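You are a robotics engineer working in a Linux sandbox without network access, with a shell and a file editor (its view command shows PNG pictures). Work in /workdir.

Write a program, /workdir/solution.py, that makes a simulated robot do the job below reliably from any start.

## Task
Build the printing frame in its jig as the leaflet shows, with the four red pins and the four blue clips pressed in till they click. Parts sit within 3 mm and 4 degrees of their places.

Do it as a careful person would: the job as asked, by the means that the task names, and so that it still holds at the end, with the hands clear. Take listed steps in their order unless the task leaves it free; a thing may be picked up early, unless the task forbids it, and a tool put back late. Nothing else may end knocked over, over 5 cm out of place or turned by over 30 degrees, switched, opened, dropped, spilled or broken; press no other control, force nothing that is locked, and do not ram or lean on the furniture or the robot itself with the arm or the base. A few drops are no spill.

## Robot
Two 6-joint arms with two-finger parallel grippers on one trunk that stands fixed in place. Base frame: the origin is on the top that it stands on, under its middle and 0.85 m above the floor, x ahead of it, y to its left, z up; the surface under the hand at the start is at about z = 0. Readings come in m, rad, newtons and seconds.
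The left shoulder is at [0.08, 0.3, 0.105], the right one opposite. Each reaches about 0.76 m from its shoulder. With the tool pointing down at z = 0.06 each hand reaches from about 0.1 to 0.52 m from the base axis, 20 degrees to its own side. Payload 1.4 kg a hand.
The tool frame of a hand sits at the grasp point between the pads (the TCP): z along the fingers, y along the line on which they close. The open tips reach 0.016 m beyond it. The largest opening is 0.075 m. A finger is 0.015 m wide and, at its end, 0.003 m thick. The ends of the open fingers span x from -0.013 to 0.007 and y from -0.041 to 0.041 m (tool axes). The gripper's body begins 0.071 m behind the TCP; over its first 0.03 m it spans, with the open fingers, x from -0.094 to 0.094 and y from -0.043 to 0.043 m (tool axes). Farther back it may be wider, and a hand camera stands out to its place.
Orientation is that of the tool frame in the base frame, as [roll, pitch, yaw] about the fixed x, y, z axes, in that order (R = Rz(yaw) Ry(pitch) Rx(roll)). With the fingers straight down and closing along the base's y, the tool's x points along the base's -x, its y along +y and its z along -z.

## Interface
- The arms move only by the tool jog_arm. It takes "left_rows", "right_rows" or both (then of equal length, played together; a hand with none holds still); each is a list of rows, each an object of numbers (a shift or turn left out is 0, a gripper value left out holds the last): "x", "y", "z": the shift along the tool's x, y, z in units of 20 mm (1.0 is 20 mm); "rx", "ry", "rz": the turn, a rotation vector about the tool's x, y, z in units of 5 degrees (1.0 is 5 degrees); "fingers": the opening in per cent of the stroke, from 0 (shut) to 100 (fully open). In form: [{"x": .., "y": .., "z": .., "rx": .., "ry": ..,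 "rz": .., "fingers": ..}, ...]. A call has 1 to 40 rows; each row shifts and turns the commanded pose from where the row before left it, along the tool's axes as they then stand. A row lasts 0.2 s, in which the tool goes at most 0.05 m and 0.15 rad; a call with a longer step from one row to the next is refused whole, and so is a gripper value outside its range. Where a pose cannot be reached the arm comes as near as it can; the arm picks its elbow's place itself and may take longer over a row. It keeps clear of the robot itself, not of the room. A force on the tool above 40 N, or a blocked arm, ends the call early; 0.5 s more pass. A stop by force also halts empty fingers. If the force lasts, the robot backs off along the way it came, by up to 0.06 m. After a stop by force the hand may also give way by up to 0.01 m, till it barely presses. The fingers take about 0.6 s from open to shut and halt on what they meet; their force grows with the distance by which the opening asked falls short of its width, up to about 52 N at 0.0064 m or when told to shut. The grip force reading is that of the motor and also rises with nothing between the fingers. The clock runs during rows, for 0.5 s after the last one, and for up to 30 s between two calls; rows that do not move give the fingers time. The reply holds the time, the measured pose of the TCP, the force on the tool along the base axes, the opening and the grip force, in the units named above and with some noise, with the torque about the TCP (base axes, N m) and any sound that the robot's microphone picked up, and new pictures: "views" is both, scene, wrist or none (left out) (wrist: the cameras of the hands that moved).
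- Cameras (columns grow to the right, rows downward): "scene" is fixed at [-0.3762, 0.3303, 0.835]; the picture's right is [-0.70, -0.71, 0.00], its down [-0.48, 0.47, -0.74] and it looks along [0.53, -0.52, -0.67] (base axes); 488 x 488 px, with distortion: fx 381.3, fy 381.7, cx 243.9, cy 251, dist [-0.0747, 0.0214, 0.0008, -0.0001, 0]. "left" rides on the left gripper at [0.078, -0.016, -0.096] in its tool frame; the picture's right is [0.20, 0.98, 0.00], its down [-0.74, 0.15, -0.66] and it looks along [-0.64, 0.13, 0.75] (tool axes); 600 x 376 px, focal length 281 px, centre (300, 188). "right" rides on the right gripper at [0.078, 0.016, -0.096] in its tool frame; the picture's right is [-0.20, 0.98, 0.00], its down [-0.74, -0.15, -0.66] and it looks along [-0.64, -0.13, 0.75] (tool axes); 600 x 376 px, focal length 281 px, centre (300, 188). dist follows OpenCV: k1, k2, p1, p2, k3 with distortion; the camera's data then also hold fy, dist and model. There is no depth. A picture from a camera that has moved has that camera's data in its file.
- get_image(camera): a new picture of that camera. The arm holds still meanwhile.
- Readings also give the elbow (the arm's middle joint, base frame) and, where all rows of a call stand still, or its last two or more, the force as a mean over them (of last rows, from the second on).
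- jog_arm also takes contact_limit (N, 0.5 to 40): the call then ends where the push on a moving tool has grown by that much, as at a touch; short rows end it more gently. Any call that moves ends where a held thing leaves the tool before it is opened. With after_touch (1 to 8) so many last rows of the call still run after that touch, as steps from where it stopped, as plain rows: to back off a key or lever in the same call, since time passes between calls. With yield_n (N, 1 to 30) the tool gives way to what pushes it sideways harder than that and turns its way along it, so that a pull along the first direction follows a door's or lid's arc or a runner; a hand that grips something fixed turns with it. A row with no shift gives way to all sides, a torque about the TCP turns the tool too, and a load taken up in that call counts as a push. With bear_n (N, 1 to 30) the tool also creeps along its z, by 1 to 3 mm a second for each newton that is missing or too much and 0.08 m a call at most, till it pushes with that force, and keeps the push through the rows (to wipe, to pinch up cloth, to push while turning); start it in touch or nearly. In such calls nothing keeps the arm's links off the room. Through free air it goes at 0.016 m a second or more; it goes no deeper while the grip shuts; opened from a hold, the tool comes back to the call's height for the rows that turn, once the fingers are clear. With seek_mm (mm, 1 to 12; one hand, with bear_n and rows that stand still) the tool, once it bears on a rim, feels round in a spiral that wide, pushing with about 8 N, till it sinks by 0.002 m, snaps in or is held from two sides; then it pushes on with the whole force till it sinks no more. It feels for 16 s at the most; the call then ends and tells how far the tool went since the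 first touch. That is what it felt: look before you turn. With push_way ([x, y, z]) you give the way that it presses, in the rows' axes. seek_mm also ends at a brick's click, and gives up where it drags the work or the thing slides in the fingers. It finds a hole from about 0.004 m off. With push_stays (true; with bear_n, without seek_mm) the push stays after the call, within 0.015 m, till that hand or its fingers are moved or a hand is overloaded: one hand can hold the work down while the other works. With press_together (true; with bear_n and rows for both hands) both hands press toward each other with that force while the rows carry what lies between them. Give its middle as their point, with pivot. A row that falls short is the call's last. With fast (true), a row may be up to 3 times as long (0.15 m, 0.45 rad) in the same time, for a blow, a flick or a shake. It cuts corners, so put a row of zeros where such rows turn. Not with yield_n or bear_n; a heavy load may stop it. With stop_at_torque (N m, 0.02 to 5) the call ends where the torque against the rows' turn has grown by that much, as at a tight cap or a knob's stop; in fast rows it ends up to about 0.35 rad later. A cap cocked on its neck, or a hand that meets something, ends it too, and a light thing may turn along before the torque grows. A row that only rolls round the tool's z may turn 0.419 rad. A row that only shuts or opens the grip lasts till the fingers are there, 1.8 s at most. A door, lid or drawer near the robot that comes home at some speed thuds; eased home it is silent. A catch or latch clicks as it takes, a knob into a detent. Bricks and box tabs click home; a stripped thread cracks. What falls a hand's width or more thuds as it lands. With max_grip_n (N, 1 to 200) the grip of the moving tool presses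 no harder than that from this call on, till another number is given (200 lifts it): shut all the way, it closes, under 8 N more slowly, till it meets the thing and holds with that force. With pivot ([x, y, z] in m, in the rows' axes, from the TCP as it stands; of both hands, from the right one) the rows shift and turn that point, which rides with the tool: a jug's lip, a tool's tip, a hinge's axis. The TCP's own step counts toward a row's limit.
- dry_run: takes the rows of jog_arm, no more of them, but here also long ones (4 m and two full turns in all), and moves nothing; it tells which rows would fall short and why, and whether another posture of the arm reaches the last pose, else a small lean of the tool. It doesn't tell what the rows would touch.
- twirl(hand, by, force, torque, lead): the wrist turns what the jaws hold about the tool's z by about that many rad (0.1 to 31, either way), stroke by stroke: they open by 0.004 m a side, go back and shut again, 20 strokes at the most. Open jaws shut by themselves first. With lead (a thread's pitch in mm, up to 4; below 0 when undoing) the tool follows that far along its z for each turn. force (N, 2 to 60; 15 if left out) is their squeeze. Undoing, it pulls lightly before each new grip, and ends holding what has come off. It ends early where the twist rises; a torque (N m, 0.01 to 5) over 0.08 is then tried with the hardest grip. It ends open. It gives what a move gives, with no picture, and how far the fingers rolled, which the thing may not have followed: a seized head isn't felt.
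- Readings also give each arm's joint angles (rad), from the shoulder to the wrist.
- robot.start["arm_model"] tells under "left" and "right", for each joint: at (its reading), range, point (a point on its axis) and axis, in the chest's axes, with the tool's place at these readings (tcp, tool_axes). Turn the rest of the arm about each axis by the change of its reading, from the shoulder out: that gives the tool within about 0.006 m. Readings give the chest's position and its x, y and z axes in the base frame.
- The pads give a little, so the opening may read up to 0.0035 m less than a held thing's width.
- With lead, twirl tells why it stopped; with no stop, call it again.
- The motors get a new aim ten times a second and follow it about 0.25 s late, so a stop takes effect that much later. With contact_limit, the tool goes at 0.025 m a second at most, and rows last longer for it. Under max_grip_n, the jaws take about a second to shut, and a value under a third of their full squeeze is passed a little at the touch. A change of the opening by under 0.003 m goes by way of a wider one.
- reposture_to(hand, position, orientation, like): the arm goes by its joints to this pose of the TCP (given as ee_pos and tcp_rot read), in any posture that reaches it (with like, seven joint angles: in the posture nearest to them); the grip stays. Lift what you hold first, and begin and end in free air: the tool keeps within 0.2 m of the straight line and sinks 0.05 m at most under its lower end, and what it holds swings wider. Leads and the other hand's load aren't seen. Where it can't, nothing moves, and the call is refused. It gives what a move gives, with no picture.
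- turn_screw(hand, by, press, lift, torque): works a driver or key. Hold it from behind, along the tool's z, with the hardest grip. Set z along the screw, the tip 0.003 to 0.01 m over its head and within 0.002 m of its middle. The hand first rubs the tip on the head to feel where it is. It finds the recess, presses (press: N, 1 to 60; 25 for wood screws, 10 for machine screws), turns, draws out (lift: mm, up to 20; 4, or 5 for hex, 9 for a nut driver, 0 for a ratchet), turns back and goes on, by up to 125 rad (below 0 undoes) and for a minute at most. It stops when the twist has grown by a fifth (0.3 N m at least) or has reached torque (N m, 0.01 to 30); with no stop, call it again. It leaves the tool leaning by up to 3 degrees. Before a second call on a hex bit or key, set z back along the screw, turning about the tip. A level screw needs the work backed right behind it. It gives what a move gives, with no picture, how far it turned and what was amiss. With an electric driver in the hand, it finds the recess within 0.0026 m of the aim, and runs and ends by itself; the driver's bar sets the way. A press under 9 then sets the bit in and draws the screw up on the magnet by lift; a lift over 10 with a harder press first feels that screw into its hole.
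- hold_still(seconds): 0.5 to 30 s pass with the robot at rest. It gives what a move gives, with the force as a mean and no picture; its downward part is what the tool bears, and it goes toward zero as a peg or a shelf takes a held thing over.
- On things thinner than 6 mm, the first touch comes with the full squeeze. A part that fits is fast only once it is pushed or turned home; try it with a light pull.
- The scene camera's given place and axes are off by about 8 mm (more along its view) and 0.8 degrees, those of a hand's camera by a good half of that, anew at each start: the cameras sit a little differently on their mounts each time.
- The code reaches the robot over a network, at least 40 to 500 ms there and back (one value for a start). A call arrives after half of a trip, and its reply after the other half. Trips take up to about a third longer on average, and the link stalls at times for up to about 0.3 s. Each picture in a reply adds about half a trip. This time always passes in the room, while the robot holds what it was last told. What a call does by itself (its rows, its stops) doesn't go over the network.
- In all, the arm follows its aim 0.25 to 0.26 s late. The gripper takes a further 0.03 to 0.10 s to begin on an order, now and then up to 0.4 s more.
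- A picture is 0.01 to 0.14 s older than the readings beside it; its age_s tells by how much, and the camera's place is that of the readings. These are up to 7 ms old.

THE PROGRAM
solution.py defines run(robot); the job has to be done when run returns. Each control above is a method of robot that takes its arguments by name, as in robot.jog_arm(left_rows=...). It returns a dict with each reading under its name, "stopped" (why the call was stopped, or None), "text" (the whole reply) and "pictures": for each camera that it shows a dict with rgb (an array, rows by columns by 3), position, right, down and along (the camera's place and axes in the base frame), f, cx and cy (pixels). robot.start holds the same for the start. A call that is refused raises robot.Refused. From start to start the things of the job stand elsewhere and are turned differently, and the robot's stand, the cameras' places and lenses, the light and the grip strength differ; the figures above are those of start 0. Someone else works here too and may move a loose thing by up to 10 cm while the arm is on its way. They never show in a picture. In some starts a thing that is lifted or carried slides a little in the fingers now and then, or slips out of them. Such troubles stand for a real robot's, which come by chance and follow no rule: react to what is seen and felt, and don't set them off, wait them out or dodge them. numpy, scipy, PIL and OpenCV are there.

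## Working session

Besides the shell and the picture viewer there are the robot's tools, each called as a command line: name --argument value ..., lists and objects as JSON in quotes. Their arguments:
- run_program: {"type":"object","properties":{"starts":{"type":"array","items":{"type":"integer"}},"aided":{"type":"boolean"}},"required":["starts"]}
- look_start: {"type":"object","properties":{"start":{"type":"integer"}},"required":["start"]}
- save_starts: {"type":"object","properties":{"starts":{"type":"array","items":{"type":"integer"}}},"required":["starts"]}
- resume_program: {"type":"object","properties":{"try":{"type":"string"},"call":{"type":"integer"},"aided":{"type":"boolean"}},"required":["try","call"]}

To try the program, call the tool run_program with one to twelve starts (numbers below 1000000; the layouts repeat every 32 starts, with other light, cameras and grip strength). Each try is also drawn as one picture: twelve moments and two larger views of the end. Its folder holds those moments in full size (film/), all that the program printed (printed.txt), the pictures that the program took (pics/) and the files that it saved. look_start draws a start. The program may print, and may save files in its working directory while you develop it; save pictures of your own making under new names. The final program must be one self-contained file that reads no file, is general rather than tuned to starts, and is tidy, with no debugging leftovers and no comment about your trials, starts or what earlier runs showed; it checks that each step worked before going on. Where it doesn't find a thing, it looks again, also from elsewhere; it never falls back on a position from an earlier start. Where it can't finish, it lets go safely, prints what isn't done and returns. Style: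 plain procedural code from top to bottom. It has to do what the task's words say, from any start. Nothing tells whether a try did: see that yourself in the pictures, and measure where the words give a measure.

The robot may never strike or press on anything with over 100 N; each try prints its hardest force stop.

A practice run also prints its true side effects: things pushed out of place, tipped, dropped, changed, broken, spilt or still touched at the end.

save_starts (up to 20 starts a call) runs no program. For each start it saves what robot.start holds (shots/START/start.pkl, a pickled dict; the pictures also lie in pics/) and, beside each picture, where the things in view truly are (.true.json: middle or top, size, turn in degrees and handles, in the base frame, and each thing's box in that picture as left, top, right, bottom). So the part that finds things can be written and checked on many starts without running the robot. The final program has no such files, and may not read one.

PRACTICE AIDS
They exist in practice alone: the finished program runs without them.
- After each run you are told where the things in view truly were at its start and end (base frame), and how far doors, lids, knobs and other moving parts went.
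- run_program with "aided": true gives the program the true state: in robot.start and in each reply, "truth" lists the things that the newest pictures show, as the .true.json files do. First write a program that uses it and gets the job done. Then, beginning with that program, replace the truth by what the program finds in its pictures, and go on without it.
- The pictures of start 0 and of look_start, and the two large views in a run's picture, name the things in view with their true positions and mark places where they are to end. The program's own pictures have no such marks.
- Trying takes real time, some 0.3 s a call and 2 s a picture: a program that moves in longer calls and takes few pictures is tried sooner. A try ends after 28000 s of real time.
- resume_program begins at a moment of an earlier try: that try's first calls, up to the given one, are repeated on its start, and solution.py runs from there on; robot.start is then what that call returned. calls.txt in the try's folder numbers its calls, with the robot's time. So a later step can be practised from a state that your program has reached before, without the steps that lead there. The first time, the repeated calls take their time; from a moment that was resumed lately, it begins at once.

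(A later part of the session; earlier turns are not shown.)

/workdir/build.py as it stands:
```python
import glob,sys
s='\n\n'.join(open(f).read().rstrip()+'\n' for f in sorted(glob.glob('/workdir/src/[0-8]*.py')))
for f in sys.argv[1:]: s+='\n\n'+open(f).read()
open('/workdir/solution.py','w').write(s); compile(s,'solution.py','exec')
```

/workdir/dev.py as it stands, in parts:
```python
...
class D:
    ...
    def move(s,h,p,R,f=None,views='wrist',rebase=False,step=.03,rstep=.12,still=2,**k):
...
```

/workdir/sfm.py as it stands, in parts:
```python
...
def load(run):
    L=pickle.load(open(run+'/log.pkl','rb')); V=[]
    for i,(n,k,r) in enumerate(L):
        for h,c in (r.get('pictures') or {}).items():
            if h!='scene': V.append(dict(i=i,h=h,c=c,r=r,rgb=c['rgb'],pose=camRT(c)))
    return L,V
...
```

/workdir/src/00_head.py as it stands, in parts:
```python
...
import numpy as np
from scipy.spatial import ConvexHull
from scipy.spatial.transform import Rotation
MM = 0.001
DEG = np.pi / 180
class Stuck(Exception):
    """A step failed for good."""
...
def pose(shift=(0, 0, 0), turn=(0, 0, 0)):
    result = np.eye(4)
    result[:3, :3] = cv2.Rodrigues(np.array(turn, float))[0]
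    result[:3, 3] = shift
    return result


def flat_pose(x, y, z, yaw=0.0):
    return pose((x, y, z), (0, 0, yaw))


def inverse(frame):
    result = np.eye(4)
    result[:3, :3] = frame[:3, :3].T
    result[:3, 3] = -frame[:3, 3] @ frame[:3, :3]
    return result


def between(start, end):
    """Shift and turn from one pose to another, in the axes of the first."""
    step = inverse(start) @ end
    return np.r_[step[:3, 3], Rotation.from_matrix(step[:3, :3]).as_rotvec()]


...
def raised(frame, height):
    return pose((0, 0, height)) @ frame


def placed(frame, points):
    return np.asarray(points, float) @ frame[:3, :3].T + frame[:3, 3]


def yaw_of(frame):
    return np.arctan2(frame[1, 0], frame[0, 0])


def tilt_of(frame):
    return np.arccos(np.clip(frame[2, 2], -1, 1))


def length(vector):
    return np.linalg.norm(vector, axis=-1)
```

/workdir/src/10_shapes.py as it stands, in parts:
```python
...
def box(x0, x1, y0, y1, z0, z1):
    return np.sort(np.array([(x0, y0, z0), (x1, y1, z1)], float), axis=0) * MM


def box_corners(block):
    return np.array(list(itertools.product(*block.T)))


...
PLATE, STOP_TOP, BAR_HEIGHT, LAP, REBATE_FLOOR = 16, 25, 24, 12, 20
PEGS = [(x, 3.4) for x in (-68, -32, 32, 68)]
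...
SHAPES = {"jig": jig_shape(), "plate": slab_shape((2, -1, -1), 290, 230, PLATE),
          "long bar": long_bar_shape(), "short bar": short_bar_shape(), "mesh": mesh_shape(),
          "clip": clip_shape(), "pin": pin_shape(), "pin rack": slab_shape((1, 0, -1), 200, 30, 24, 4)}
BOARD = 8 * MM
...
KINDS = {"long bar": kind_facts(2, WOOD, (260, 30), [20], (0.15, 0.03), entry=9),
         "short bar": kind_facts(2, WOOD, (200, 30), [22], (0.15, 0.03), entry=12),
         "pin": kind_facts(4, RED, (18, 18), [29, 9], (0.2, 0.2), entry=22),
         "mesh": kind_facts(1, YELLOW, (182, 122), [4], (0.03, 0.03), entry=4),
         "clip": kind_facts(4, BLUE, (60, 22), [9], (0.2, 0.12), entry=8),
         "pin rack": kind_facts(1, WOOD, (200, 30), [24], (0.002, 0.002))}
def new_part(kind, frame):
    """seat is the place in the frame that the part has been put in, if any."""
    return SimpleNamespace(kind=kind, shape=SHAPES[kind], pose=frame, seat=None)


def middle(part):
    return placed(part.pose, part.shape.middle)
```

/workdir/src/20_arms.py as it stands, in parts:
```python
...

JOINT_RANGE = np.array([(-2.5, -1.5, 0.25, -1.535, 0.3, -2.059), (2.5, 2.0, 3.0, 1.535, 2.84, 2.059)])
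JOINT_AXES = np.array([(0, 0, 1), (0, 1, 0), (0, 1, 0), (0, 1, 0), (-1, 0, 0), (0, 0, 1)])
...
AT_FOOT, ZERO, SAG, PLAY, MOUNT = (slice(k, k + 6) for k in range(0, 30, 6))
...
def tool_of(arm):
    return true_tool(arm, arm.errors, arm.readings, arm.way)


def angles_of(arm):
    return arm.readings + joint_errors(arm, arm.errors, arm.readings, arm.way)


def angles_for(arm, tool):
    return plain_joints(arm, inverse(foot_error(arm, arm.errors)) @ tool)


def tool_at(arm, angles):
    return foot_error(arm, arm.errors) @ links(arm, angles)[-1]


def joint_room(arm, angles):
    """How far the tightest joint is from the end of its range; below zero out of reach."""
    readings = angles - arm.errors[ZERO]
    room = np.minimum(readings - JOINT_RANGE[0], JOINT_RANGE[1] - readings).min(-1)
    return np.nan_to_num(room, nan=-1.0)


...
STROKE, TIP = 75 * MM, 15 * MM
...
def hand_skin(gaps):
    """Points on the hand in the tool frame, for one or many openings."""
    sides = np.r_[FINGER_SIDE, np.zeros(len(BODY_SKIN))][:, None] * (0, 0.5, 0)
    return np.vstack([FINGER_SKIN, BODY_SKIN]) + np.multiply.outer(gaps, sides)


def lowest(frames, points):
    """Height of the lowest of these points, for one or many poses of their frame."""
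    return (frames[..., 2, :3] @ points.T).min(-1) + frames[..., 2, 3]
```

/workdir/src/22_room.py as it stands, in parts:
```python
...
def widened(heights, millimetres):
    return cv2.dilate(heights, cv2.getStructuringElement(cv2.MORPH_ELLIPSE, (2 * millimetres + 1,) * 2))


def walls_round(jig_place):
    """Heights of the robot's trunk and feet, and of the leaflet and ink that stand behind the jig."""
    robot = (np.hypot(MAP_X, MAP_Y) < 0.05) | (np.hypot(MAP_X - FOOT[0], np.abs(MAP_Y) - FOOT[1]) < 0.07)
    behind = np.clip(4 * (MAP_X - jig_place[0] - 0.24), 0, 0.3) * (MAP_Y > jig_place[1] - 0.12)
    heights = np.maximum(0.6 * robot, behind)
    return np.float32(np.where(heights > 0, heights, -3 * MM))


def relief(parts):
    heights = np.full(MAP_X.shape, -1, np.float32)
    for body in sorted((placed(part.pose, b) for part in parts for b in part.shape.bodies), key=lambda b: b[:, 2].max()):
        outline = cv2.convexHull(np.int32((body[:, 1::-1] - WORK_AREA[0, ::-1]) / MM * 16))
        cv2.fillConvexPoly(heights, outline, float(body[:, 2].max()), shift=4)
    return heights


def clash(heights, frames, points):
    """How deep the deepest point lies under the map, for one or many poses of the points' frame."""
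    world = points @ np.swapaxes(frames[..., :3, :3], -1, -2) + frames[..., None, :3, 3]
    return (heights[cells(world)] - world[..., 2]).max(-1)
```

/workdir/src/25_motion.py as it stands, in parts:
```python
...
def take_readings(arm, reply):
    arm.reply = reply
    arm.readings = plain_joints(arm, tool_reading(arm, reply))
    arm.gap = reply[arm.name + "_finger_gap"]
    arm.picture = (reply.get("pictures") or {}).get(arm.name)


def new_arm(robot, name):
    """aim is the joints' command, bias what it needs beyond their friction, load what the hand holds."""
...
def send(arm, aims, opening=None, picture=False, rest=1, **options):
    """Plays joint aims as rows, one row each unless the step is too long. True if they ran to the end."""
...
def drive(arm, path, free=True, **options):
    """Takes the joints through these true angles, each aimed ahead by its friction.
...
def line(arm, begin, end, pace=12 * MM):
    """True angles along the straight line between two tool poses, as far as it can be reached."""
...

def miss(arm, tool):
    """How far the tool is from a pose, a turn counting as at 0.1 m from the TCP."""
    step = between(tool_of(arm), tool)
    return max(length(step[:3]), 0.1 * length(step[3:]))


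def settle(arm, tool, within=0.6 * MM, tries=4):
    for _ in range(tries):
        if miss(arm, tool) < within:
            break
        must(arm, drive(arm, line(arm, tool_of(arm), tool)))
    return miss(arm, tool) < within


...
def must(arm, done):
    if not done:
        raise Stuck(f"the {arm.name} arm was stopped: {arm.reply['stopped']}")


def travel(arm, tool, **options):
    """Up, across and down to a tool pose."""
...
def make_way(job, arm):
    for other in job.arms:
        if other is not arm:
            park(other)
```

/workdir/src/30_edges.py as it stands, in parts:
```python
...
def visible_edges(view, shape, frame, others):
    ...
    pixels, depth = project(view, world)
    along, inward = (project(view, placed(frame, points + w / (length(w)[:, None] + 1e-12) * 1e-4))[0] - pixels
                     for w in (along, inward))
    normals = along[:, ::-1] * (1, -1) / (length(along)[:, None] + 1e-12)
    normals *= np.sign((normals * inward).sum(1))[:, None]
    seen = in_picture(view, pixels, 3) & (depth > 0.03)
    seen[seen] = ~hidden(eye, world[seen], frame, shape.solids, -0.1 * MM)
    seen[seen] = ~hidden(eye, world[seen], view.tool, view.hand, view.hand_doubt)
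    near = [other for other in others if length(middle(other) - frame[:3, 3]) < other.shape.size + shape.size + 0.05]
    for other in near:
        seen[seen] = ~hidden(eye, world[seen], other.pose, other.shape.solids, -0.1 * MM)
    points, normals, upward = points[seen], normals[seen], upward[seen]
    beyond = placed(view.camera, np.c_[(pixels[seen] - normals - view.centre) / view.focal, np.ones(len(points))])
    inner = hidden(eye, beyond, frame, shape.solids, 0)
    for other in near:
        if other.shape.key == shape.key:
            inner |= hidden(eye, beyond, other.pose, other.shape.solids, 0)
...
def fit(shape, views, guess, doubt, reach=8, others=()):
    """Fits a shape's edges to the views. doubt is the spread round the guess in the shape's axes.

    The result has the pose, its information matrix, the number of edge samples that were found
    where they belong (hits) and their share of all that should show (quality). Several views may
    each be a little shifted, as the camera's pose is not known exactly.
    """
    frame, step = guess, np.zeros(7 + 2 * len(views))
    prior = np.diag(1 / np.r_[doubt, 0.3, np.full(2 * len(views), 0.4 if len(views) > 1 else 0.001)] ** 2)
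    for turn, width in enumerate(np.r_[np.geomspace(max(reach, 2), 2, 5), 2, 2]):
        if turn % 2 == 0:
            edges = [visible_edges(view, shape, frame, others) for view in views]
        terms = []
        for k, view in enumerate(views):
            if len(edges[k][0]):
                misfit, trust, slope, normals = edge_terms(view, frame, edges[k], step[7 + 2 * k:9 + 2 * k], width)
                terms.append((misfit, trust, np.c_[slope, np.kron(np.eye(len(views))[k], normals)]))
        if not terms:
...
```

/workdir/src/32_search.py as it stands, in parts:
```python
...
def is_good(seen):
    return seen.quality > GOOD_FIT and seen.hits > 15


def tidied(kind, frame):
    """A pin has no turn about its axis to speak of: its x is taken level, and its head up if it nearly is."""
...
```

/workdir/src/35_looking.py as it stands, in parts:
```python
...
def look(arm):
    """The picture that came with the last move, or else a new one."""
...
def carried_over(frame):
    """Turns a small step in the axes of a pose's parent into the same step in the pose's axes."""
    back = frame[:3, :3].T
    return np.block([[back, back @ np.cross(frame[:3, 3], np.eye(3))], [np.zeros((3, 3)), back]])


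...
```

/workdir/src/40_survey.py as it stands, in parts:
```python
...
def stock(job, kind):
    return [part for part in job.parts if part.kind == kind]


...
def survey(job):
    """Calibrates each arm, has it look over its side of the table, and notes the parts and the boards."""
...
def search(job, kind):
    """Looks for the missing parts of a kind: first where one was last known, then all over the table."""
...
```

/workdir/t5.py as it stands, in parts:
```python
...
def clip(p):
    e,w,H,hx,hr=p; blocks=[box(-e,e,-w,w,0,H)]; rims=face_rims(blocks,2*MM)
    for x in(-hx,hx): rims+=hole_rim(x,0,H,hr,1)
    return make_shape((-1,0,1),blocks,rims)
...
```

```bash
cd /workdir && python3 - <<'E'
p='src/20_arms.py'; s=open(p).read()
s=s.replace("(-2.5, -1.5, 0.25, -1.535","(-2.5, -1.5, 0.42, -1.535")
open(p,'w').write(s)
p='src/30_edges.py'; s=open(p).read()
s=s.replace('''    prior = np.diag(1 / np.r_[doubt, 0.3, np.full(2 * len(views), 0.4 if len(views) > 1 else 0.001)] ** 2)
''','''    prior = np.diag(1 / np.r_[np.ones(6), 0.3, np.full(2 * len(views), 0.4 if len(views) > 1 else 0.001)] ** 2)
    prior[:6, :6] = np.linalg.inv(doubt @ doubt.T if doubt.ndim == 2 else np.diag(doubt ** 2))
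''')
s=s.replace("doubt is the spread round the guess in the shape's axes.","doubt is the spread round the guess, in the shape's axes or as columns.")
s=s.replace("near = [other for other in others if length(","near = [other for other in others if 1 * MM < length(other.pose[:3, 3] - frame[:3, 3]) and length(") if 0 else s
open(p,'w').write(s)
p='src/25_motion.py'; s=open(p).read()
i=s.index('def miss('); j=s.index('def settle')
s=s[:i]+'''def miss(arm, tool):
    """How far the worst point of the load, or else of the fingertips, is from where this tool pose would have it."""
    points = placed(arm.grip, arm.load.shape.corners) if arm.load else box_corners(box(-15, 15, -15, 15, 0, 15))
    return length(placed(tool, points) - placed(tool_of(arm), points)).max()


'''+s[j:]
open(p,'w').write(s)

open('src/50_plans.py','w').write('''# ---------------------------------------------------------------- choosing grasps and goals

HOVER, LET_GO_GAP, DETOUR = 45 * MM, 8 * MM, 6.0


def pinch(point, spin, tilt, depth):
    """The tool's pose in a part's frame when the pads close on a point with the tips that far beyond it."""
    pad_middle = np.array([2.35 - depth / 3, 0, TIP / MM - depth]) * MM
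    return flat_pose(*np.multiply(point, MM), spin * DEG) @ pose(turn=(0, np.pi + tilt * DEG, 0)) @ pose(-pad_middle)


def grasp_table(pinches, depths):
    """All grasps that follow from (point, spin, tilt, width, cost), less deep or less open at a further cost."""
    rows = [(pinch(point, spin, tilt, depth), width * MM, min((width + extra) * MM, STROKE),
             cost + 0.8 * (depth < max(depths)) + 0.6 * (extra < 16))
            for point, spin, tilt, width, cost in pinches for depth in depths for extra in (16, 8)]
    return SimpleNamespace(**dict(zip(("poses", "widths", "openings", "costs"), map(np.array, zip(*rows)))))


TILTS = (0, 10, -10, 20, -20, 28, -28, 35, -35)
BAR_GRASPS = grasp_table([((x, 0, 12), spin, tilt, 30, abs(x) / 25)
                          for x in (0, 22, -22, 45, -45) for spin in (0, 180) for tilt in TILTS], (6, 2))
GRASPS = {
    "long bar": BAR_GRASPS, "short bar": BAR_GRASPS,
    "mesh": grasp_table([((x, 0, 10), spin, tilt, 14, 0) for x in (98, -98) for spin in (90, -90) for tilt in TILTS], (4, 2)),
    "clip": grasp_table([((0, 0, 5), spin, tilt, 60 if spin % 180 else 22, 1.5 * bool(spin % 180))
                         for spin in (0, 90, 180, 270) for tilt in TILTS], (3, 1)),
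    "pin": grasp_table([((0, 0, 27.5), spin, tilt, 18, 0) for spin in range(0, 360, 30) for tilt in TILTS]
                       + [((0, 0, 27.5), spin, side * tilt, 18, 0)
                          for spin in (90, 270) for side in (1, -1) for tilt in range(40, 155, 5)], (4.5, 2.5))}
SAME_TURNED = {"long bar": 1, "short bar": 1, "mesh": 2, "clip": 2, "pin": 18}
LET_GO_HEIGHT = {"pin": 7 * MM, "clip": 3 * MM}


def backed_off(tools, distance):
    """Tool poses moved as nearly straight up as the plane of the pads allows."""
    result, way = tools.copy(), (0, 0, 1) - tools[..., :3, 1] * tools[..., 2:3, 1]
    result[..., :3, 3] += distance * way / (length(way)[..., None] + 1e-9)
    return result


def room_round(job, part):
    """Maps of what the hand must not touch when it handles this part, and of what it had better keep off."""
    solid = np.maximum(relief([job.jig] + [other for other in job.parts if other is not part]), job.arms[0].walls)
    ground = np.maximum(solid, job.ground)
    return SimpleNamespace(hard=widened(solid, 1), soft=widened(ground, 3) + 1.5 * MM, ground=ground)


def pose_costs(arm, tools, gaps, room, leeway=0.0):
    """How awkward each tool pose is: endless where the arm cannot get there or the hand would hit something."""
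    shape, gaps = tools.shape[:-2], np.broadcast_to(gaps, tools.shape[:-2]).ravel()
    tools = tools.reshape(-1, 4, 4)
    angles = angles_for(arm, tools)
    margin = np.minimum(joint_room(arm, angles), joint_room(arm, angles_for(arm, backed_off(tools, HOVER))) + 0.03)
    tilt = np.arccos(np.clip(-tools[:, 2, 2], -1, 1))
    costs, possible = np.full(len(tools), np.inf), np.flatnonzero((margin > 0.05) & (tilt < 62 * DEG))
    for some in np.array_split(possible, len(possible) // 1000 + 1):
        skin = hand_skin(gaps[some])
        free = clash(room.hard, tools[some], skin) < leeway
        some, skin = some[free], skin[free]
        costs[some] = (0.3 * np.clip(clash(room.soft, tools[some], skin) / MM, 0, 10) + 0.06 / margin[some]
                       + 3 * tilt[some] ** 2 + 0.1 * angles[some, 5] ** 2)
    return costs.reshape(shape)


def plan_costs(arm, kind, starts, goals, room):
    """For each start pose and each grasp: the cost of picking the part up so and taking it to the best goal."""
    grasps = GRASPS[kind]
    costs = pose_costs(arm, starts[:, None] @ grasps.poses, grasps.openings, room) + grasps.costs
    usable = np.isfinite(costs).any(0)
    ends = np.array([goal.pose for goal in goals])[:, None] @ grasps.poses[usable]
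    placing = pose_costs(arm, ends, grasps.widths[usable] + LET_GO_GAP, room)
    costs[:, usable] += np.min([row * (1.5 if goal.seat else 0.5) + goal.cost for row, goal in zip(placing, goals)], 0)
    return costs


def seat_goals(seat, cost=0.0):
    """The poses in which a part may be let go in a seat."""
    turns = np.arange(SAME_TURNED[seat.kind]) * 2 * np.pi / SAME_TURNED[seat.kind]
    offsets = [seat.offset @ flat_pose(0, 0, LET_GO_HEIGHT.get(seat.kind, 0), turn) for turn in turns]
    return [SimpleNamespace(pose=seat.base.pose @ offset, seat=seat, offset=offset, cost=cost) for offset in offsets]


def resting_places(part, room, count=14):
    """Poses in which the part could lie free on a board or on the jig's plate, well spread."""
    low, high = -widened(-room.ground, 30)[::15, ::15], widened(room.ground, 30)[::15, ::15]
    flat = (high - low < MM) & (low > BOARD / 2) & (high < (PLATE + 1) * MM)
    places = np.c_[MAP_X[::15, ::15][flat], MAP_Y[::15, ::15][flat], high[flat]]
    lying = pose(turn=(np.pi / 2 * (part.kind == "pin"), 0, 0)) @ pose(-part.shape.middle)
    lying = raised(lying, -lowest(lying, part.shape.corners))
    frames = np.array([[flat_pose(*place, turn * DEG) @ lying for turn in range(0, 360, 15)] for place in places])
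    if not len(frames):
        return frames
    free = clash(widened(room.ground, 5), frames, part.shape.skin) < 0.5 * MM
    chosen, worth = [], free.sum(1) / 24.0
    for _ in range(count):
        chosen.append(worth.argmax())
        worth = np.minimum(worth, 8 * length(places - places[chosen[-1]]))
    chosen = np.unique(chosen)
    return frames[chosen][free[chosen]]


def station_goals(job, part, seats, room):
    """Places to put a part down on the way, from which another grasp or the other arm gets it into the first seat."""
    goals = [SimpleNamespace(pose=frame, seat=None, cost=DETOUR) for frame in resting_places(part, room)]
    rests = [goal.pose for goal in goals]
    if part.kind == "pin":
        if part.pose[2, 2] < -0.5:
            for goal in goals:
                goal.pose = raised(goal.pose @ pose(turn=(18 * DEG, 0, 0)), 9 * MM)
        for seat in seats[1:]:
            goals += seat_goals(seat, DETOUR)
            rests += [tidied("pin", goals[-1].pose)] * SAME_TURNED["pin"]
    if goals:
        onward = np.min([plan_costs(arm, part.kind, np.array(rests), seat_goals(seats[0]), room).min(1) for arm in job.arms], 0)
        for goal, cost in zip(goals, onward):
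            goal.cost += min(cost, 30)
    return goals


def best_grasp(arms, part, goals, room):
    """The cost, arm and number of the best grasp for taking a part to one of the goals."""
    costs = np.array([plan_costs(arm, part.kind, part.pose[None], goals, room)[0] for arm in arms])
    which, grasp = np.unravel_index(costs.argmin(), costs.shape)
    return costs.min(), arms[which], grasp


def choose_part(job, parts, seats):
    """The loose part that suits the first seat best, given that the others are needed for the other seats."""
    rooms = [room_round(job, part) for part in parts]
    costs = np.array([[best_grasp(job.arms, part, seat_goals(seat), room)[0] for part, room in zip(parts, rooms)]
                      for seat in seats[:len(parts)]])
    costs = np.minimum(costs, 25) + [8 * part.failures for part in parts] * (np.arange(len(costs)) == 0)[:, None]
    return parts[linear_sum_assignment(costs)[1][0]]


def plan(job, part, seats, arms):
    """The arm, grasp and goals for taking a part into the first seat, by way of a station if that is better."""
    room, goals = room_round(job, part), seat_goals(seats[0])
    cost, arm, grasp = best_grasp(arms, part, goals, room)
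    if cost > DETOUR + 3:
        goals += station_goals(job, part, seats, room)
        cost, arm, grasp = best_grasp(arms, part, goals, room)
    if not np.isfinite(cost):
        raise Stuck(f"no way to grasp the {part.kind} was found")
    return SimpleNamespace(arm=arm, grasp=grasp, goals=goals, room=room, cost=cost)


def best_goal(job, arm, seats, course):
    """The best goal for the part as it really sits in the fingers."""
    def costs(goals):
        tools = np.array([goal.pose for goal in goals]) @ inverse(arm.grip)
        placing = pose_costs(arm, tools, arm.gap + LET_GO_GAP, course.room, 2.5 * MM)
        placing += 0.02 * length(np.nan_to_num(angles_for(arm, tools) - angles_of(arm)))
        return [cost * (1.5 if goal.seat else 0.5) + goal.cost for cost, goal in zip(placing, goals)]
    goals = course.goals
    if min(costs(goals)) > course.cost + DETOUR:
        goals = seat_goals(seats[0]) + station_goals(job, arm.load, seats, course.room)
    return goals[np.argmin(costs(goals))] if np.isfinite(min(costs(goals))) else None


# ---------------------------------------------------------------- the seats

def new_seat(kind, base, offset):
    """A place for a part: a pose in the frame of the jig or of the bar that takes it."""
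    return SimpleNamespace(kind=kind, base=base, offset=offset)


def seat_pose(seat):
    return seat.base.pose @ seat.offset


def seats_for(job, kind):
    """The seats for a kind of part as the frame now stands, in the order in which they are filled."""
    in_jig = inverse(job.jig.pose)
    long_bars, short_bars = (stock(job, bars) for bars in ("long bar", "short bar"))
    if kind == "long bar":
        seats = [new_seat(kind, job.jig, flat_pose(0, 0, PLATE * MM, turn) @ pose((0, -85.2 * MM, 0))) for turn in (0, np.pi)]
    elif kind == "short bar":
        holes = np.vstack([placed(in_jig @ bar.pose, [(x * MM, 0, 0) for x in (-115, 115)]) for bar in long_bars])
        seats = []
        for side in (1, -1):
            first, last = sorted(holes[holes[:, 0] * side > 0], key=lambda hole: hole[1] * side)
            frame = flat_pose(*(first + last)[:2] / 2, PLATE * MM, np.arctan2(*(last - first)[1::-1]))
            seats.append(new_seat(kind, job.jig, frame @ pose((0, -0.3 * MM, 0))))
    elif kind == "pin":
        seats = [new_seat(kind, bar, pose((x * MM, 0, 2 * MM))) for bar in short_bars for x in (-85, 85)]
    elif kind == "mesh":
        x, y = (np.mean([(in_jig @ bar.pose)[k, 3] for bar in bars]) for k, bars in enumerate((short_bars, long_bars)))
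        yaw = np.mean([np.arctan(np.tan(yaw_of(in_jig @ bar.pose))) for bar in long_bars])
        seats = [new_seat(kind, job.jig, flat_pose(x, y, (PLATE + REBATE_FLOOR) * MM, yaw))]
    else:
        seats = [new_seat(kind, bar, pose(np.array([x, PEGS[0][1], BAR_HEIGHT]) * MM)) for bar in long_bars for x in (-50, 50)]
    return sorted(seats, key=lambda seat: seat_pose(seat)[1, 3] - 0.3 * seat_pose(seat)[0, 3])
''')
p='src/00_head.py'; s=open(p).read()
s=s.replace("from scipy.spatial import ConvexHull","from scipy.optimize import linear_sum_assignment\nfrom scipy.spatial import ConvexHull")
open(p,'w').write(s)
p='src/10_shapes.py'; s=open(p).read()
s=s.replace("pose=frame, seat=None)","pose=frame, seat=None, failures=0)")
open(p,'w').write(s)
E
cat > t7.py <<'E'
# offline planner check on the true layouts
from dbg import *
import json,time
NAMES={'long frame bar':'long bar','short frame bar':'short bar','yellow mesh panel':'mesh','red corner pin':'pin','blue mesh clip':'clip'}
def fake(i):
    s=pickle.load(open(f'shots/{i}/start.pkl','rb')); rb=SimpleNamespace(start=s)
    T=json.load(open(f'shots/{i}/pics/000_scene.true.json'))['things']
    job=SimpleNamespace(arms=[new_arm(rb,n) for n in('right','left')],parts=[])
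    my=[t for t in T if 'mesh panel board' in t['name']] or [t for t in T if 'yellow' in t['name']]
    jy=min((-.05,-.15,-.25),key=lambda y:abs(my[0]['centre'][1]-.295-y)); jx=.312
    if i in(15,17,19,29): jx=.262; jy=-.2 if i!=17 else -.3
    if i==20: jy=-.3; jx=.312
    job.jig=new_part('jig',flat_pose(jx,jy,0,90*DEG))
    for a in job.arms: a.walls=walls_round((jx,jy))
    job.ground=np.float32(((abs(MAP_X-jx-.039)<.17)&(abs(MAP_Y-jy+.31)<.135)|(abs(MAP_X-jx-.075)<.135)&(abs(MAP_Y-jy-.295)<.12))*BOARD)
    job.parts.append(new_part('pin rack',flat_pose(jx-.025,jy+.295,.008,90*DEG)))
    for t in T:
        if t['name'] not in NAMES: continue
        k=NAMES[t['name']]; sh=SHAPES[k]; best=None
        for az in (np.arange(72)*5*DEG if t['tilt']>1 else [0]):
            F=pose(turn=t['tilt']*DEG*np.array([np.cos(az),np.sin(az),0]))@flat_pose(0,0,0,t['yaw']*DEG); F[:3,3]=t['centre']-placed(F,sh.middle)
            c=clash(job.ground,F,sh.skin)+3*abs(lowest(F,sh.corners)-max(0,t['foot_top_z'][0]))+(1e-3*np.cos(az-i) if k=='pin' else 0)
            if best is None or c<best[0]: best=c,F
        job.parts.append(new_part(k,tidied(k,best[1])))
    return job
if __name__=='__main__':
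  for i in map(int,sys.argv[1:]):
    job=fake(i); out=[]; t0=time.time()
    for kind in('long bar','short bar','pin','mesh','clip'):
        seats=seats_for(job,kind); out.append('|')
        while seats:
            loose=[p for p in stock(job,kind) if not p.seat]
            if not loose: break
            part=choose_part(job,loose,seats)
            for k in range(4):
                try: c=plan(job,part,seats,job.arms)
                except Stuck: out.append('XX%s%s/%d'%(kind,middle(part)[:2].round(2),tilt_of(part.pose)/DEG)); break
                G=GRASPS[kind]; arm=c.arm; arm.grip=inverse(G.poses[c.grasp]); arm.load=part; arm.gap=G.widths[c.grasp]
                g=best_goal(job,arm,seats,c); tl=180-tilt_of(part.pose@G.poses[c.grasp])/DEG
                out.append('%s%.0f'%(arm.name[0],c.cost)+('t%d'%round(tl) if tl>3 else '')+('e' if arm.gap>.05 else '')+('' if g.seat is seats[0] else 'H' if g.seat else 'S'))
                part.pose=tidied(kind,g.pose)
                if g.seat is seats[0]: break
                if kind=='pin' and not g.seat and part.pose[2,2]<-.1: part.pose=raised(part.pose,-.009)@pose(turn=(-18*DEG,0,0))
            part.seat=seats.pop(0); part.pose=seat_pose(part.seat)
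    print(i,'%.0fs'%(time.time()-t0),*out,flush=True)
E
export OMP_NUM_THREADS=1; (python3 t7.py $(seq 0 15) > o1.txt 2>&1 &  python3 t7.py $(seq 16 31) > o2.txt 2>&1; wait); cat o1.txt o2.txt
```

```text
0 2s | r1 r0 | r0 r1 | r1t20 r2t20 l2t28 l1t10 | l1t10 | r3t19e r1 r4t28e r1
1 2s | r1t10 r1 | r1 r1t10 | r1t20 l3t35 l1t10 l0 | l1 | r3t25 r0 r3t28
2 4s | r1 r1t17 | r0 r7t10S r1 | r1t10 r1t10 l1t20 l1t10 | l1t10 | r3t8e r4t22 r4t22e r1t4
3 5s | r1 r1 | r7t14S r1 r1 | l17t30S r6t40 r6t36 l3t35 r0 | l1t10 | r6t28e r1 r4t35 r2t24
4 3s | r1 r1t10 | r0 r1 | r1t10 r1 r1t10 l1t10 | l1t10 | r1 r1 r3t23 r1t24
5 2s | r1 r0 | r1 r1 | r2t28 r1 l1t20 l5t3 | l1t10 | r3t20 r1 r3t28 r2t20
6 6s | r1t15 r1 | r0 r7t10S r1 | r1t10 r1 r1t20 r1t10 | r1t10 | XXclip[ 0.58 -0.61]/0 XXclip[ 0.53 -0.71]/8 r2t20 r1t10
7 4s | r1 r0 | r1t10 r9t21S r1 | r1t20 r1 r4t28 l1t10 | l1t10 | r1 r1 r3t28 r1
8 3s | r1t10 r1 | r1t10 r1t10 | r1t20 l2t28 l2t10 l1 | l1 | r3t12 r1 XXclip[ 0.66 -0.36]/0 XXclip[ 0.16 -0.35]/0
9 3s | r4t20 r1 | r7t10S r1 r1t10 | r1t20 l1t20 l1t10 | l1 | r2t10 r2e r3t28 r1
10 2s | r2t9 r1 | r0 r1t10 | r1t10 l1t20 l1t10 l1t4 | l1 | r1t10 r1 r4t18e r1
11 2s | r1 r2t20 | r1t10 r1 | r1t20 r1t10 r2t28 l1t10 | l1t10 | r3t28 r1 r1t10 r1t9
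12 2s | r1 r0 | r0 r1 | r1t20 r1t10 l1t20 l1t10 | l1t10 | r3t21 r2t20 r2t20 r1
13 3s | r1 r0t4 | r0 r1 | r1t10 r1 l2t33 l1t10 | r1t10 | r4t22e r1t3 XXclip[ 0.53 -0.6 ]/13 r2t19
14 3s | r1 r1 | r1t4 r5t34 | r1t10 r1 r1t10 r0 | r1t10 | r1 r1 r3t28 r2t20
15 4s | r1 r0 | r0 r7t5S r1 | r0 r3t28 r1t10 l1t10 | r1 | r3t20e r1 r1t4 r2t20
16 2s | r1 r1 | r1t10 r1 | r1t10 r0 r1t10 l1t20 | r1t10 | r1
17 5s | r1 r7 | r7t10S r1 r0 | r1t10 r6 r1t10 r1 | r1 | r3t28 r1 r4t28 XXclip[ 0.53 -0.68]/0
18 2s | r1 r1 | r0 r1t20 | r1t10 r0 l3t35 r0 | r1t10 | r5t35e r3t20 r5t40 r1t10
19 4s | r1t4 r0 | r7S r0 r0 | r1t10 r4t29 r1t20 r1 | r1t10 | r1 r1 r3t28 r1t10
20 4s | r1 r1 | r1 r0 | r1t10 r10t37 r1t10 r0 | r0 | r7t28e r1 r3t20 r1
21 2s | r1t4 r0 | r0 r1 | r1t10 r1 r4t35 l1t10 | l1t10 | r1 r1 r3t22 r2t20
22 4s | r1t10 r1 | r8t29S r1 r1t10 | r1t10 l1t20 l1t10 l0 | l1 | r1t10 r1 r2t20 r1
23 3s | r5t35 r1 | r1t10 r1 | r1t10 r1 r1t10 r1 | r1t10 | XXclip[ 0.41 -0.7 ]/26 r1 r2t18 r1t10
24 2s | r1t10 r1 | r0 r1t10 | l4t35 l1t20 l1t10 l1 | l1 | r1t10 r0 r1t10 r1
25 1s | r1 r1t10 | r1t10 r1 | r2t28 r2t20 l1t20 l1t10 | l1t10 | r1t10 r1 r4t35
26 3s | r1 r1 | r1t10 r1 | r1t10 r0 r1t20 l1t20 | r1t10 | r5t35e r2t10 XXclip[ 0.52 -0.7 ]/12 r1t10
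27 5s | r1 r1 | r1t10 r8t20S r1 | r1t10 r0 r1t20 l1t20 | r1t10 | r4t23e r2t10 XXclip[ 0.52 -0.66]/11 r1
28 3s | r1 r0 | r1t10 r1 | r1t10 r1 r1t10 l1t10 | l1t10 | r1 r1 r4t35 r2t25
29 3s | r1 r0 | r0 r1 | r0 r3t28 r1t10 l1t10 | r1t10 | r2t19 XXclip[ 0.48 -0.64]/14 r1t10 r1
30 3s | r1t5 r0 | r10t35S r1 r1 | r1t20 r1t20 l1t20 l1t10 | l1t10 | r1 r2t9 r2t7 r0
31 4s | r1t10 r1 | r7S r1 r1t10 | r1t10 r0 l1t10 l1 | l1 | r1t10 r1t10 r4t28e r1
```

```bash
cd /workdir && cat > src/60_handling.py <<'E'
# ---------------------------------------------------------------- measuring at close range

def others_than(job, part):
    return [other for other in [job.jig, *job.parts] if other is not part]


def refit(job, view, part, guess, doubt, reaches=(7, 16, 35)):
    """Fits a part near where it is thought to be, casting wider if need be."""
    fits = []
    for reach in reaches:
        fits.append(fit(part.shape, [view], guess, doubt * max(1, reach / 10), reach, others_than(job, part)))
        if fits[-1].quality > 0.8:
            break
    return max(fits, key=lambda seen: seen.quality)


def anchor(job, view):
    """Corrects a view's poses by where it shows the jig, and returns what takes them back to the arm's."""
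    seen = refit(job, view, job.jig, job.jig.pose, np.array([1.5, 1.5, 1.5, 5, 5, 5]) * 1e-3, (6, 12))
    drift = seen.pose @ inverse(job.jig.pose) if is_good(seen) else np.eye(4)
    view.tool, view.camera = inverse(drift) @ view.tool, inverse(drift) @ view.camera
    return drift


def measure_grip(job, arm, view):
    """Notes how the load sits in the fingers. It can hardly move across them, but may slide or swing between them."""
    doubt = carried_over(arm.grip) * (2.5 * MM, 1 * MM, 2.5 * MM, 0.04, 0.08, 0.04)
    seen = refit(job, view, arm.load, view.tool @ arm.grip, doubt)
    if not is_good(seen):
        raise Stuck(f"the {arm.load.kind} is not seen in the fingers")
    arm.load.pose, arm.grip = seen.pose, inverse(view.tool) @ seen.pose


def lose(job, part):
    """Gives up a part's pose, so that it will be searched for."""
    job.parts[:] = [other for other in job.parts if other is not part]
    job.last_loss = middle(part)[:2]


# ---------------------------------------------------------------- picking up

def pick(job, part, seats):
    """Looks at a part from just above, grasps it, lifts it and measures it in the fingers."""
    grasps, course = GRASPS[part.kind], plan(job, part, seats, job.arms)
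    arm = course.arm
    make_way(job, arm)
    for _ in range(3):
        hover = backed_off(part.pose @ grasps.poses[course.grasp], HOVER)
        travel(arm, hover, opening=grasps.openings[course.grasp], picture=True)
        seen = refit(job, look(arm), part, part.pose, np.r_[3 * MM, 3 * MM, 2 * MM, 0.6 * KINDS[part.kind].doubt[3:]])
        if not is_good(seen):
            lose(job, part)
            raise Stuck(f"the {part.kind} is no longer where it was")
        part.pose = tidied(part.kind, seen.pose)
        course = plan(job, part, seats, [arm])
        tool = part.pose @ grasps.poses[course.grasp]
        if miss(arm, backed_off(tool, HOVER)) < 12 * MM:
            break
    else:
        travel(arm, backed_off(tool, HOVER))
    path = line(arm, tool_of(arm), backed_off(tool, 25 * MM)) + line(arm, backed_off(tool, 25 * MM), tool, 6 * MM)
    must(arm, drive(arm, path, opening=grasps.openings[course.grasp]))
    settle(arm, tool, 1 * MM, 3)
    send(arm, [], opening=0)
    if arm.gap < 4 * MM:
        raise Stuck(f"the fingers missed the {part.kind}")
    arm.load, arm.grip, part.seat = part, inverse(tool_of(arm)) @ part.pose, None
    arm.grip[1, 3] = inverse(grasps.poses[course.grasp])[1, 3]
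    must(arm, drive(arm, line(arm, tool_of(arm), backed_off(tool, 35 * MM), 6 * MM), picture=True))
    measure_grip(job, arm, look(arm))
    return course


# ---------------------------------------------------------------- putting down

def tool_for(job, arm, goal):
    """Measures the load and the seat in one picture, and returns the tool pose that brings them together."""
    view = look(arm)
    measure_grip(job, arm, view)
    drift = anchor(job, view)
    arm.load.pose, base = view.tool @ arm.grip, goal.seat.base
    if base is not job.jig:
        seen = refit(job, view, base, base.pose, np.array([0.7, 0.7, 0.4, 4, 3, 4]) * 1e-3, (4,))
        if is_good(seen):
            return drift @ seen.pose @ goal.offset @ inverse(arm.grip)
    return drift @ base.pose @ goal.offset @ inverse(arm.grip)


def line_up(job, arm, goal, height):
    """Brings the load to this height right over its goal, looking again after each move."""
    tool = tool_for(job, arm, goal)
    for _ in range(4):
        settle(arm, raised(tool, height), 0.5 * MM)
        tool = tool_for(job, arm, goal)
        if miss(arm, raised(tool, height)) < 0.8 * MM:
            break
    return tool


def let_go(arm):
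    """Opens the fingers a little and lifts them clear, with a picture."""
    if arm.load:
        arm.load.pose = tool_of(arm) @ arm.grip
    arm.load = None
    send(arm, [], opening=arm.gap + LET_GO_GAP + 3 * MM)
    must(arm, drive(arm, line(arm, tool_of(arm), backed_off(tool_of(arm), HOVER), 8 * MM), picture=True))


def put(job, arm, goal):
    """Takes the load to its goal and lets go of it there."""
    kind = arm.load.kind
    entry = KINDS[kind].entry - LET_GO_HEIGHT.get(kind, 0) if goal.seat else 0
    travel(arm, raised(goal.pose, entry + 20 * MM) @ inverse(arm.grip), picture=True)
    if not goal.seat:
        measure_grip(job, arm, look(arm))
        drive(arm, line(arm, tool_of(arm), raised(goal.pose, -1 * MM) @ inverse(arm.grip), 4 * MM), free=False)
        return let_go(arm)
    for _ in range(3):
        tool = line_up(job, arm, goal, entry + 4 * MM)
        must(arm, drive(arm, line(arm, tool_of(arm), raised(tool, -1.5 * MM), 2.5 * MM), free=False, rest=2))
        if tool_of(arm)[2, 3] - tool[2, 3] < 2 * MM:
            break
        must(arm, drive(arm, line(arm, tool_of(arm), raised(tool, entry + 10 * MM), 5 * MM), picture=True))
    let_go(arm)


def off_seat(job, view, part, seat):
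    """Measures a part, and returns the step from its seat to it, or None if it is not seen."""
    anchor(job, view)
    seen = refit(job, view, part, part.pose, np.array([2, 2, 3, 40, 30, 20]) * 1e-3)
    if not is_good(seen):
        return None
    part.pose = seen.pose
    turns = [seat_pose(seat) @ flat_pose(0, 0, 0, 2 * np.pi * k / SAME_TURNED[part.kind]) for k in range(SAME_TURNED[part.kind])]
    return min((between(frame, part.pose) for frame in turns), key=lambda step: abs(step[5]))
E
cat > src/80_run.py <<'E'
# ---------------------------------------------------------------- the job

def new_job(robot):
    job = SimpleNamespace(arms=[new_arm(robot, name) for name in ("right", "left")], jig=None, parts=[],
                          ground=None, last_loss=np.array([0.3, -0.3]))
    for arm in job.arms:
        arm.walls = walls_round((0.25, -0.3))
    return job
E
cat > devrun.py <<'E'
"""dev helpers appended to the built program"""
import pickle,time,sys,os,copy
np.set_printoptions(precision=4,suppress=True,linewidth=200)
DEV=SimpleNamespace(n=0,t=0,log=[],f=None,last=None,view=None)
def tr(*a):
    if DEV.f is None: DEV.f=open('trace.txt','w')
    print('%d %.0fs'%(DEV.n,DEV.t),*a,file=DEV.f,flush=True)
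def mm(v,d=1): return ' '.join('%.*f'%(d,x*1000) for x in np.ravel(v))
def st(v): return mm(v[:3])+' | '+' '.join('%.1f'%(x/DEG) for x in v[3:])
class Rec:
    def __init__(s,robot): s.r=robot; s.start=robot.start; s.Refused=robot.Refused
    def __getattr__(s,n):
        if n=='r' or n.startswith('__'): raise AttributeError(n)
        def f(**k):
            r=getattr(s.r,n)(**k); DEV.n+=1; DEV.t=r.get('t',DEV.t); DEV.last=r
            DEV.log.append(('call',DEV.n,n,k,{a:b for a,b in r.items() if a!='pictures'}))
            if r.get('stopped'): tr('STOPPED',r['stopped'])
            for a in r:
                if 'sound' in a or 'hear' in a: tr('SOUND',a,r[a])
            return r
        return f
def save_log(): pickle.dump(DEV.log,open('log.pkl','wb'))
def slim(job):
    j=copy.copy(job); j.arms=[copy.copy(a) for a in job.arms]
    for a in j.arms: a.robot=None; a.picture=None; a.reply=None; a.walls=None
    j.ground=np.packbits(job.ground>0) if job.ground is not None else None
    return j
class P(pickle.Pickler):
    def persistent_id(s,o):
        if isinstance(o,SimpleNamespace) and hasattr(o,'rims'): return [k for k,v in SHAPES.items() if v is o][0]
class U(pickle.Unpickler):
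    def persistent_load(s,k): return SHAPES[k]
def checkpoint(job,tag,extra=None):
    P(open('ck_%d.pkl'%DEV.n,'wb')).dump((slim(job),extra)); tr('CHECKPOINT',tag)
def unpack(path):
    job,extra=U(open(path,'rb')).load()
    job.ground=np.float32(np.unpackbits(job.ground)[:MAP_X.size].reshape(MAP_X.shape)*BOARD)
    for a in job.arms: a.walls=walls_round(job.jig.pose[:2,3])
    return job,extra
def restore(robot,path):
    job,extra=unpack(path); DEV.n=int(path.split('_')[-1][:-4])
    for a in job.arms: a.robot=robot; take_readings(a,robot.start); a.picture=None
    return job,extra
def wrap(name,after):
    f=globals()[name]
    def g(*a,**k):
        r=f(*a,**k); after(r,*a,**k); return r
    globals()[name]=g
def _look(v,arm):
    v.n=DEV.n; v.name=arm.name; v.gap=arm.gap
    DEV.log.append(('view',DEV.n,arm.name,dict(tool=v.tool,camera=v.camera,gap=arm.gap,readings=v.readings,way=v.way,focal=v.focal,centre=v.centre)))
def _refit(s,job,view,part,guess,*a):
    tr('  fit',part.kind,'pic',view.n,'q%.2f/%d'%(s.quality,s.hits),st(between(guess,s.pose)))
    DEV.log.append(('fit',view.n,view.name,dict(kind=part.kind,guess=guess,pose=s.pose,tool=view.tool,camera=view.camera,doubt=a[0],q=s.quality,others=[(o.kind,o.pose) for o in others_than(job,part)])))
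def _drive(r,arm,path,*a,**k):
    if len(path): tr('  drive',arm.name[0],len(path),'err',st(between(tool_at(arm,path[-1]),tool_of(arm))),'dq',mm(angles_of(arm)-path[-1],0),'bias',mm(arm.bias,0),'way',''.join('-0+'[int(w)+1] for w in arm.way))
def _plan(c,job,part,seats,arms):
    G=GRASPS[part.kind]; tr('plan',part.kind,mm(middle(part),0),'tilt %.0f'%(tilt_of(part.pose)/DEG),c.arm.name,'cost %.1f'%c.cost,'g',c.grasp,'tooltilt %.0f'%(180-tilt_of(part.pose@G.poses[c.grasp])/DEG),'open',mm(G.openings[c.grasp],0),len(c.goals))
wrap('look',_look); wrap('refit',_refit); wrap('drive',_drive); wrap('plan',_plan)
wrap('measure_grip',lambda r,job,arm,view: tr('  grip gap',mm(arm.gap),'mid',mm(placed(arm.grip,arm.load.shape.middle))))
wrap('tool_for',lambda t,job,arm,goal: tr('  togo',mm(t[:3,3]-tool_of(arm)[:3,3]),'|',mm(between(tool_of(arm),t)[3:]/DEG/1000,2)))
wrap('off_seat',lambda s,job,view,part,seat: tr('off_seat',part.kind,None if s is None else st(s)))
wrap('survey',lambda r,job: [tr('found',p.kind,mm(middle(p),0),'yaw %.0f tilt %.0f'%(yaw_of(p.pose)/DEG,tilt_of(p.pose)/DEG)) for p in [job.jig]+job.parts])
wrap('sight_jig',lambda s,view,guess: tr('  jig',view.n,s and 'q%.2f/%d '%(s.quality,s.hits)+st(between(guess,s.pose))))
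wrap('calibrate',lambda r,job,arm,d: tr('errors',*[mm(arm.errors[s],0)+' /' for s in(AT_FOOT,ZERO,MOUNT)]))
def truth(reply,name): return [t for t in reply.get('truth',[]) if name in t['name']]
E
cat > x2.py <<'E'
def run(robot):
    robot=Rec(robot)
    try:
        job=new_job(robot); survey(job); checkpoint(job,'survey')
        for kind in('long bar','short bar','pin'):
            seats=seats_for(job,kind)
            while seats:
                search(job,kind)
                part=choose_part(job,[p for p in stock(job,kind) if not p.seat],seats)
                try: c=pick(job,part,seats)
                except Stuck as e:
                    tr('STUCK',e)
                    if 'no longer' in str(e): continue
                    raise
                g=best_goal(job,c.arm,seats,c); put(job,c.arm,g)
                if g.seat:
                    off_seat(job,look(c.arm),part,g.seat); part.seat=seats.pop(0)
                checkpoint(job,kind,seats)
                if kind=='pin': return
    except Stuck as e: print('STUCK',e)
    finally: save_log()
E
python3 build.py devrun.py x2.py
```

```text
(no output)
```

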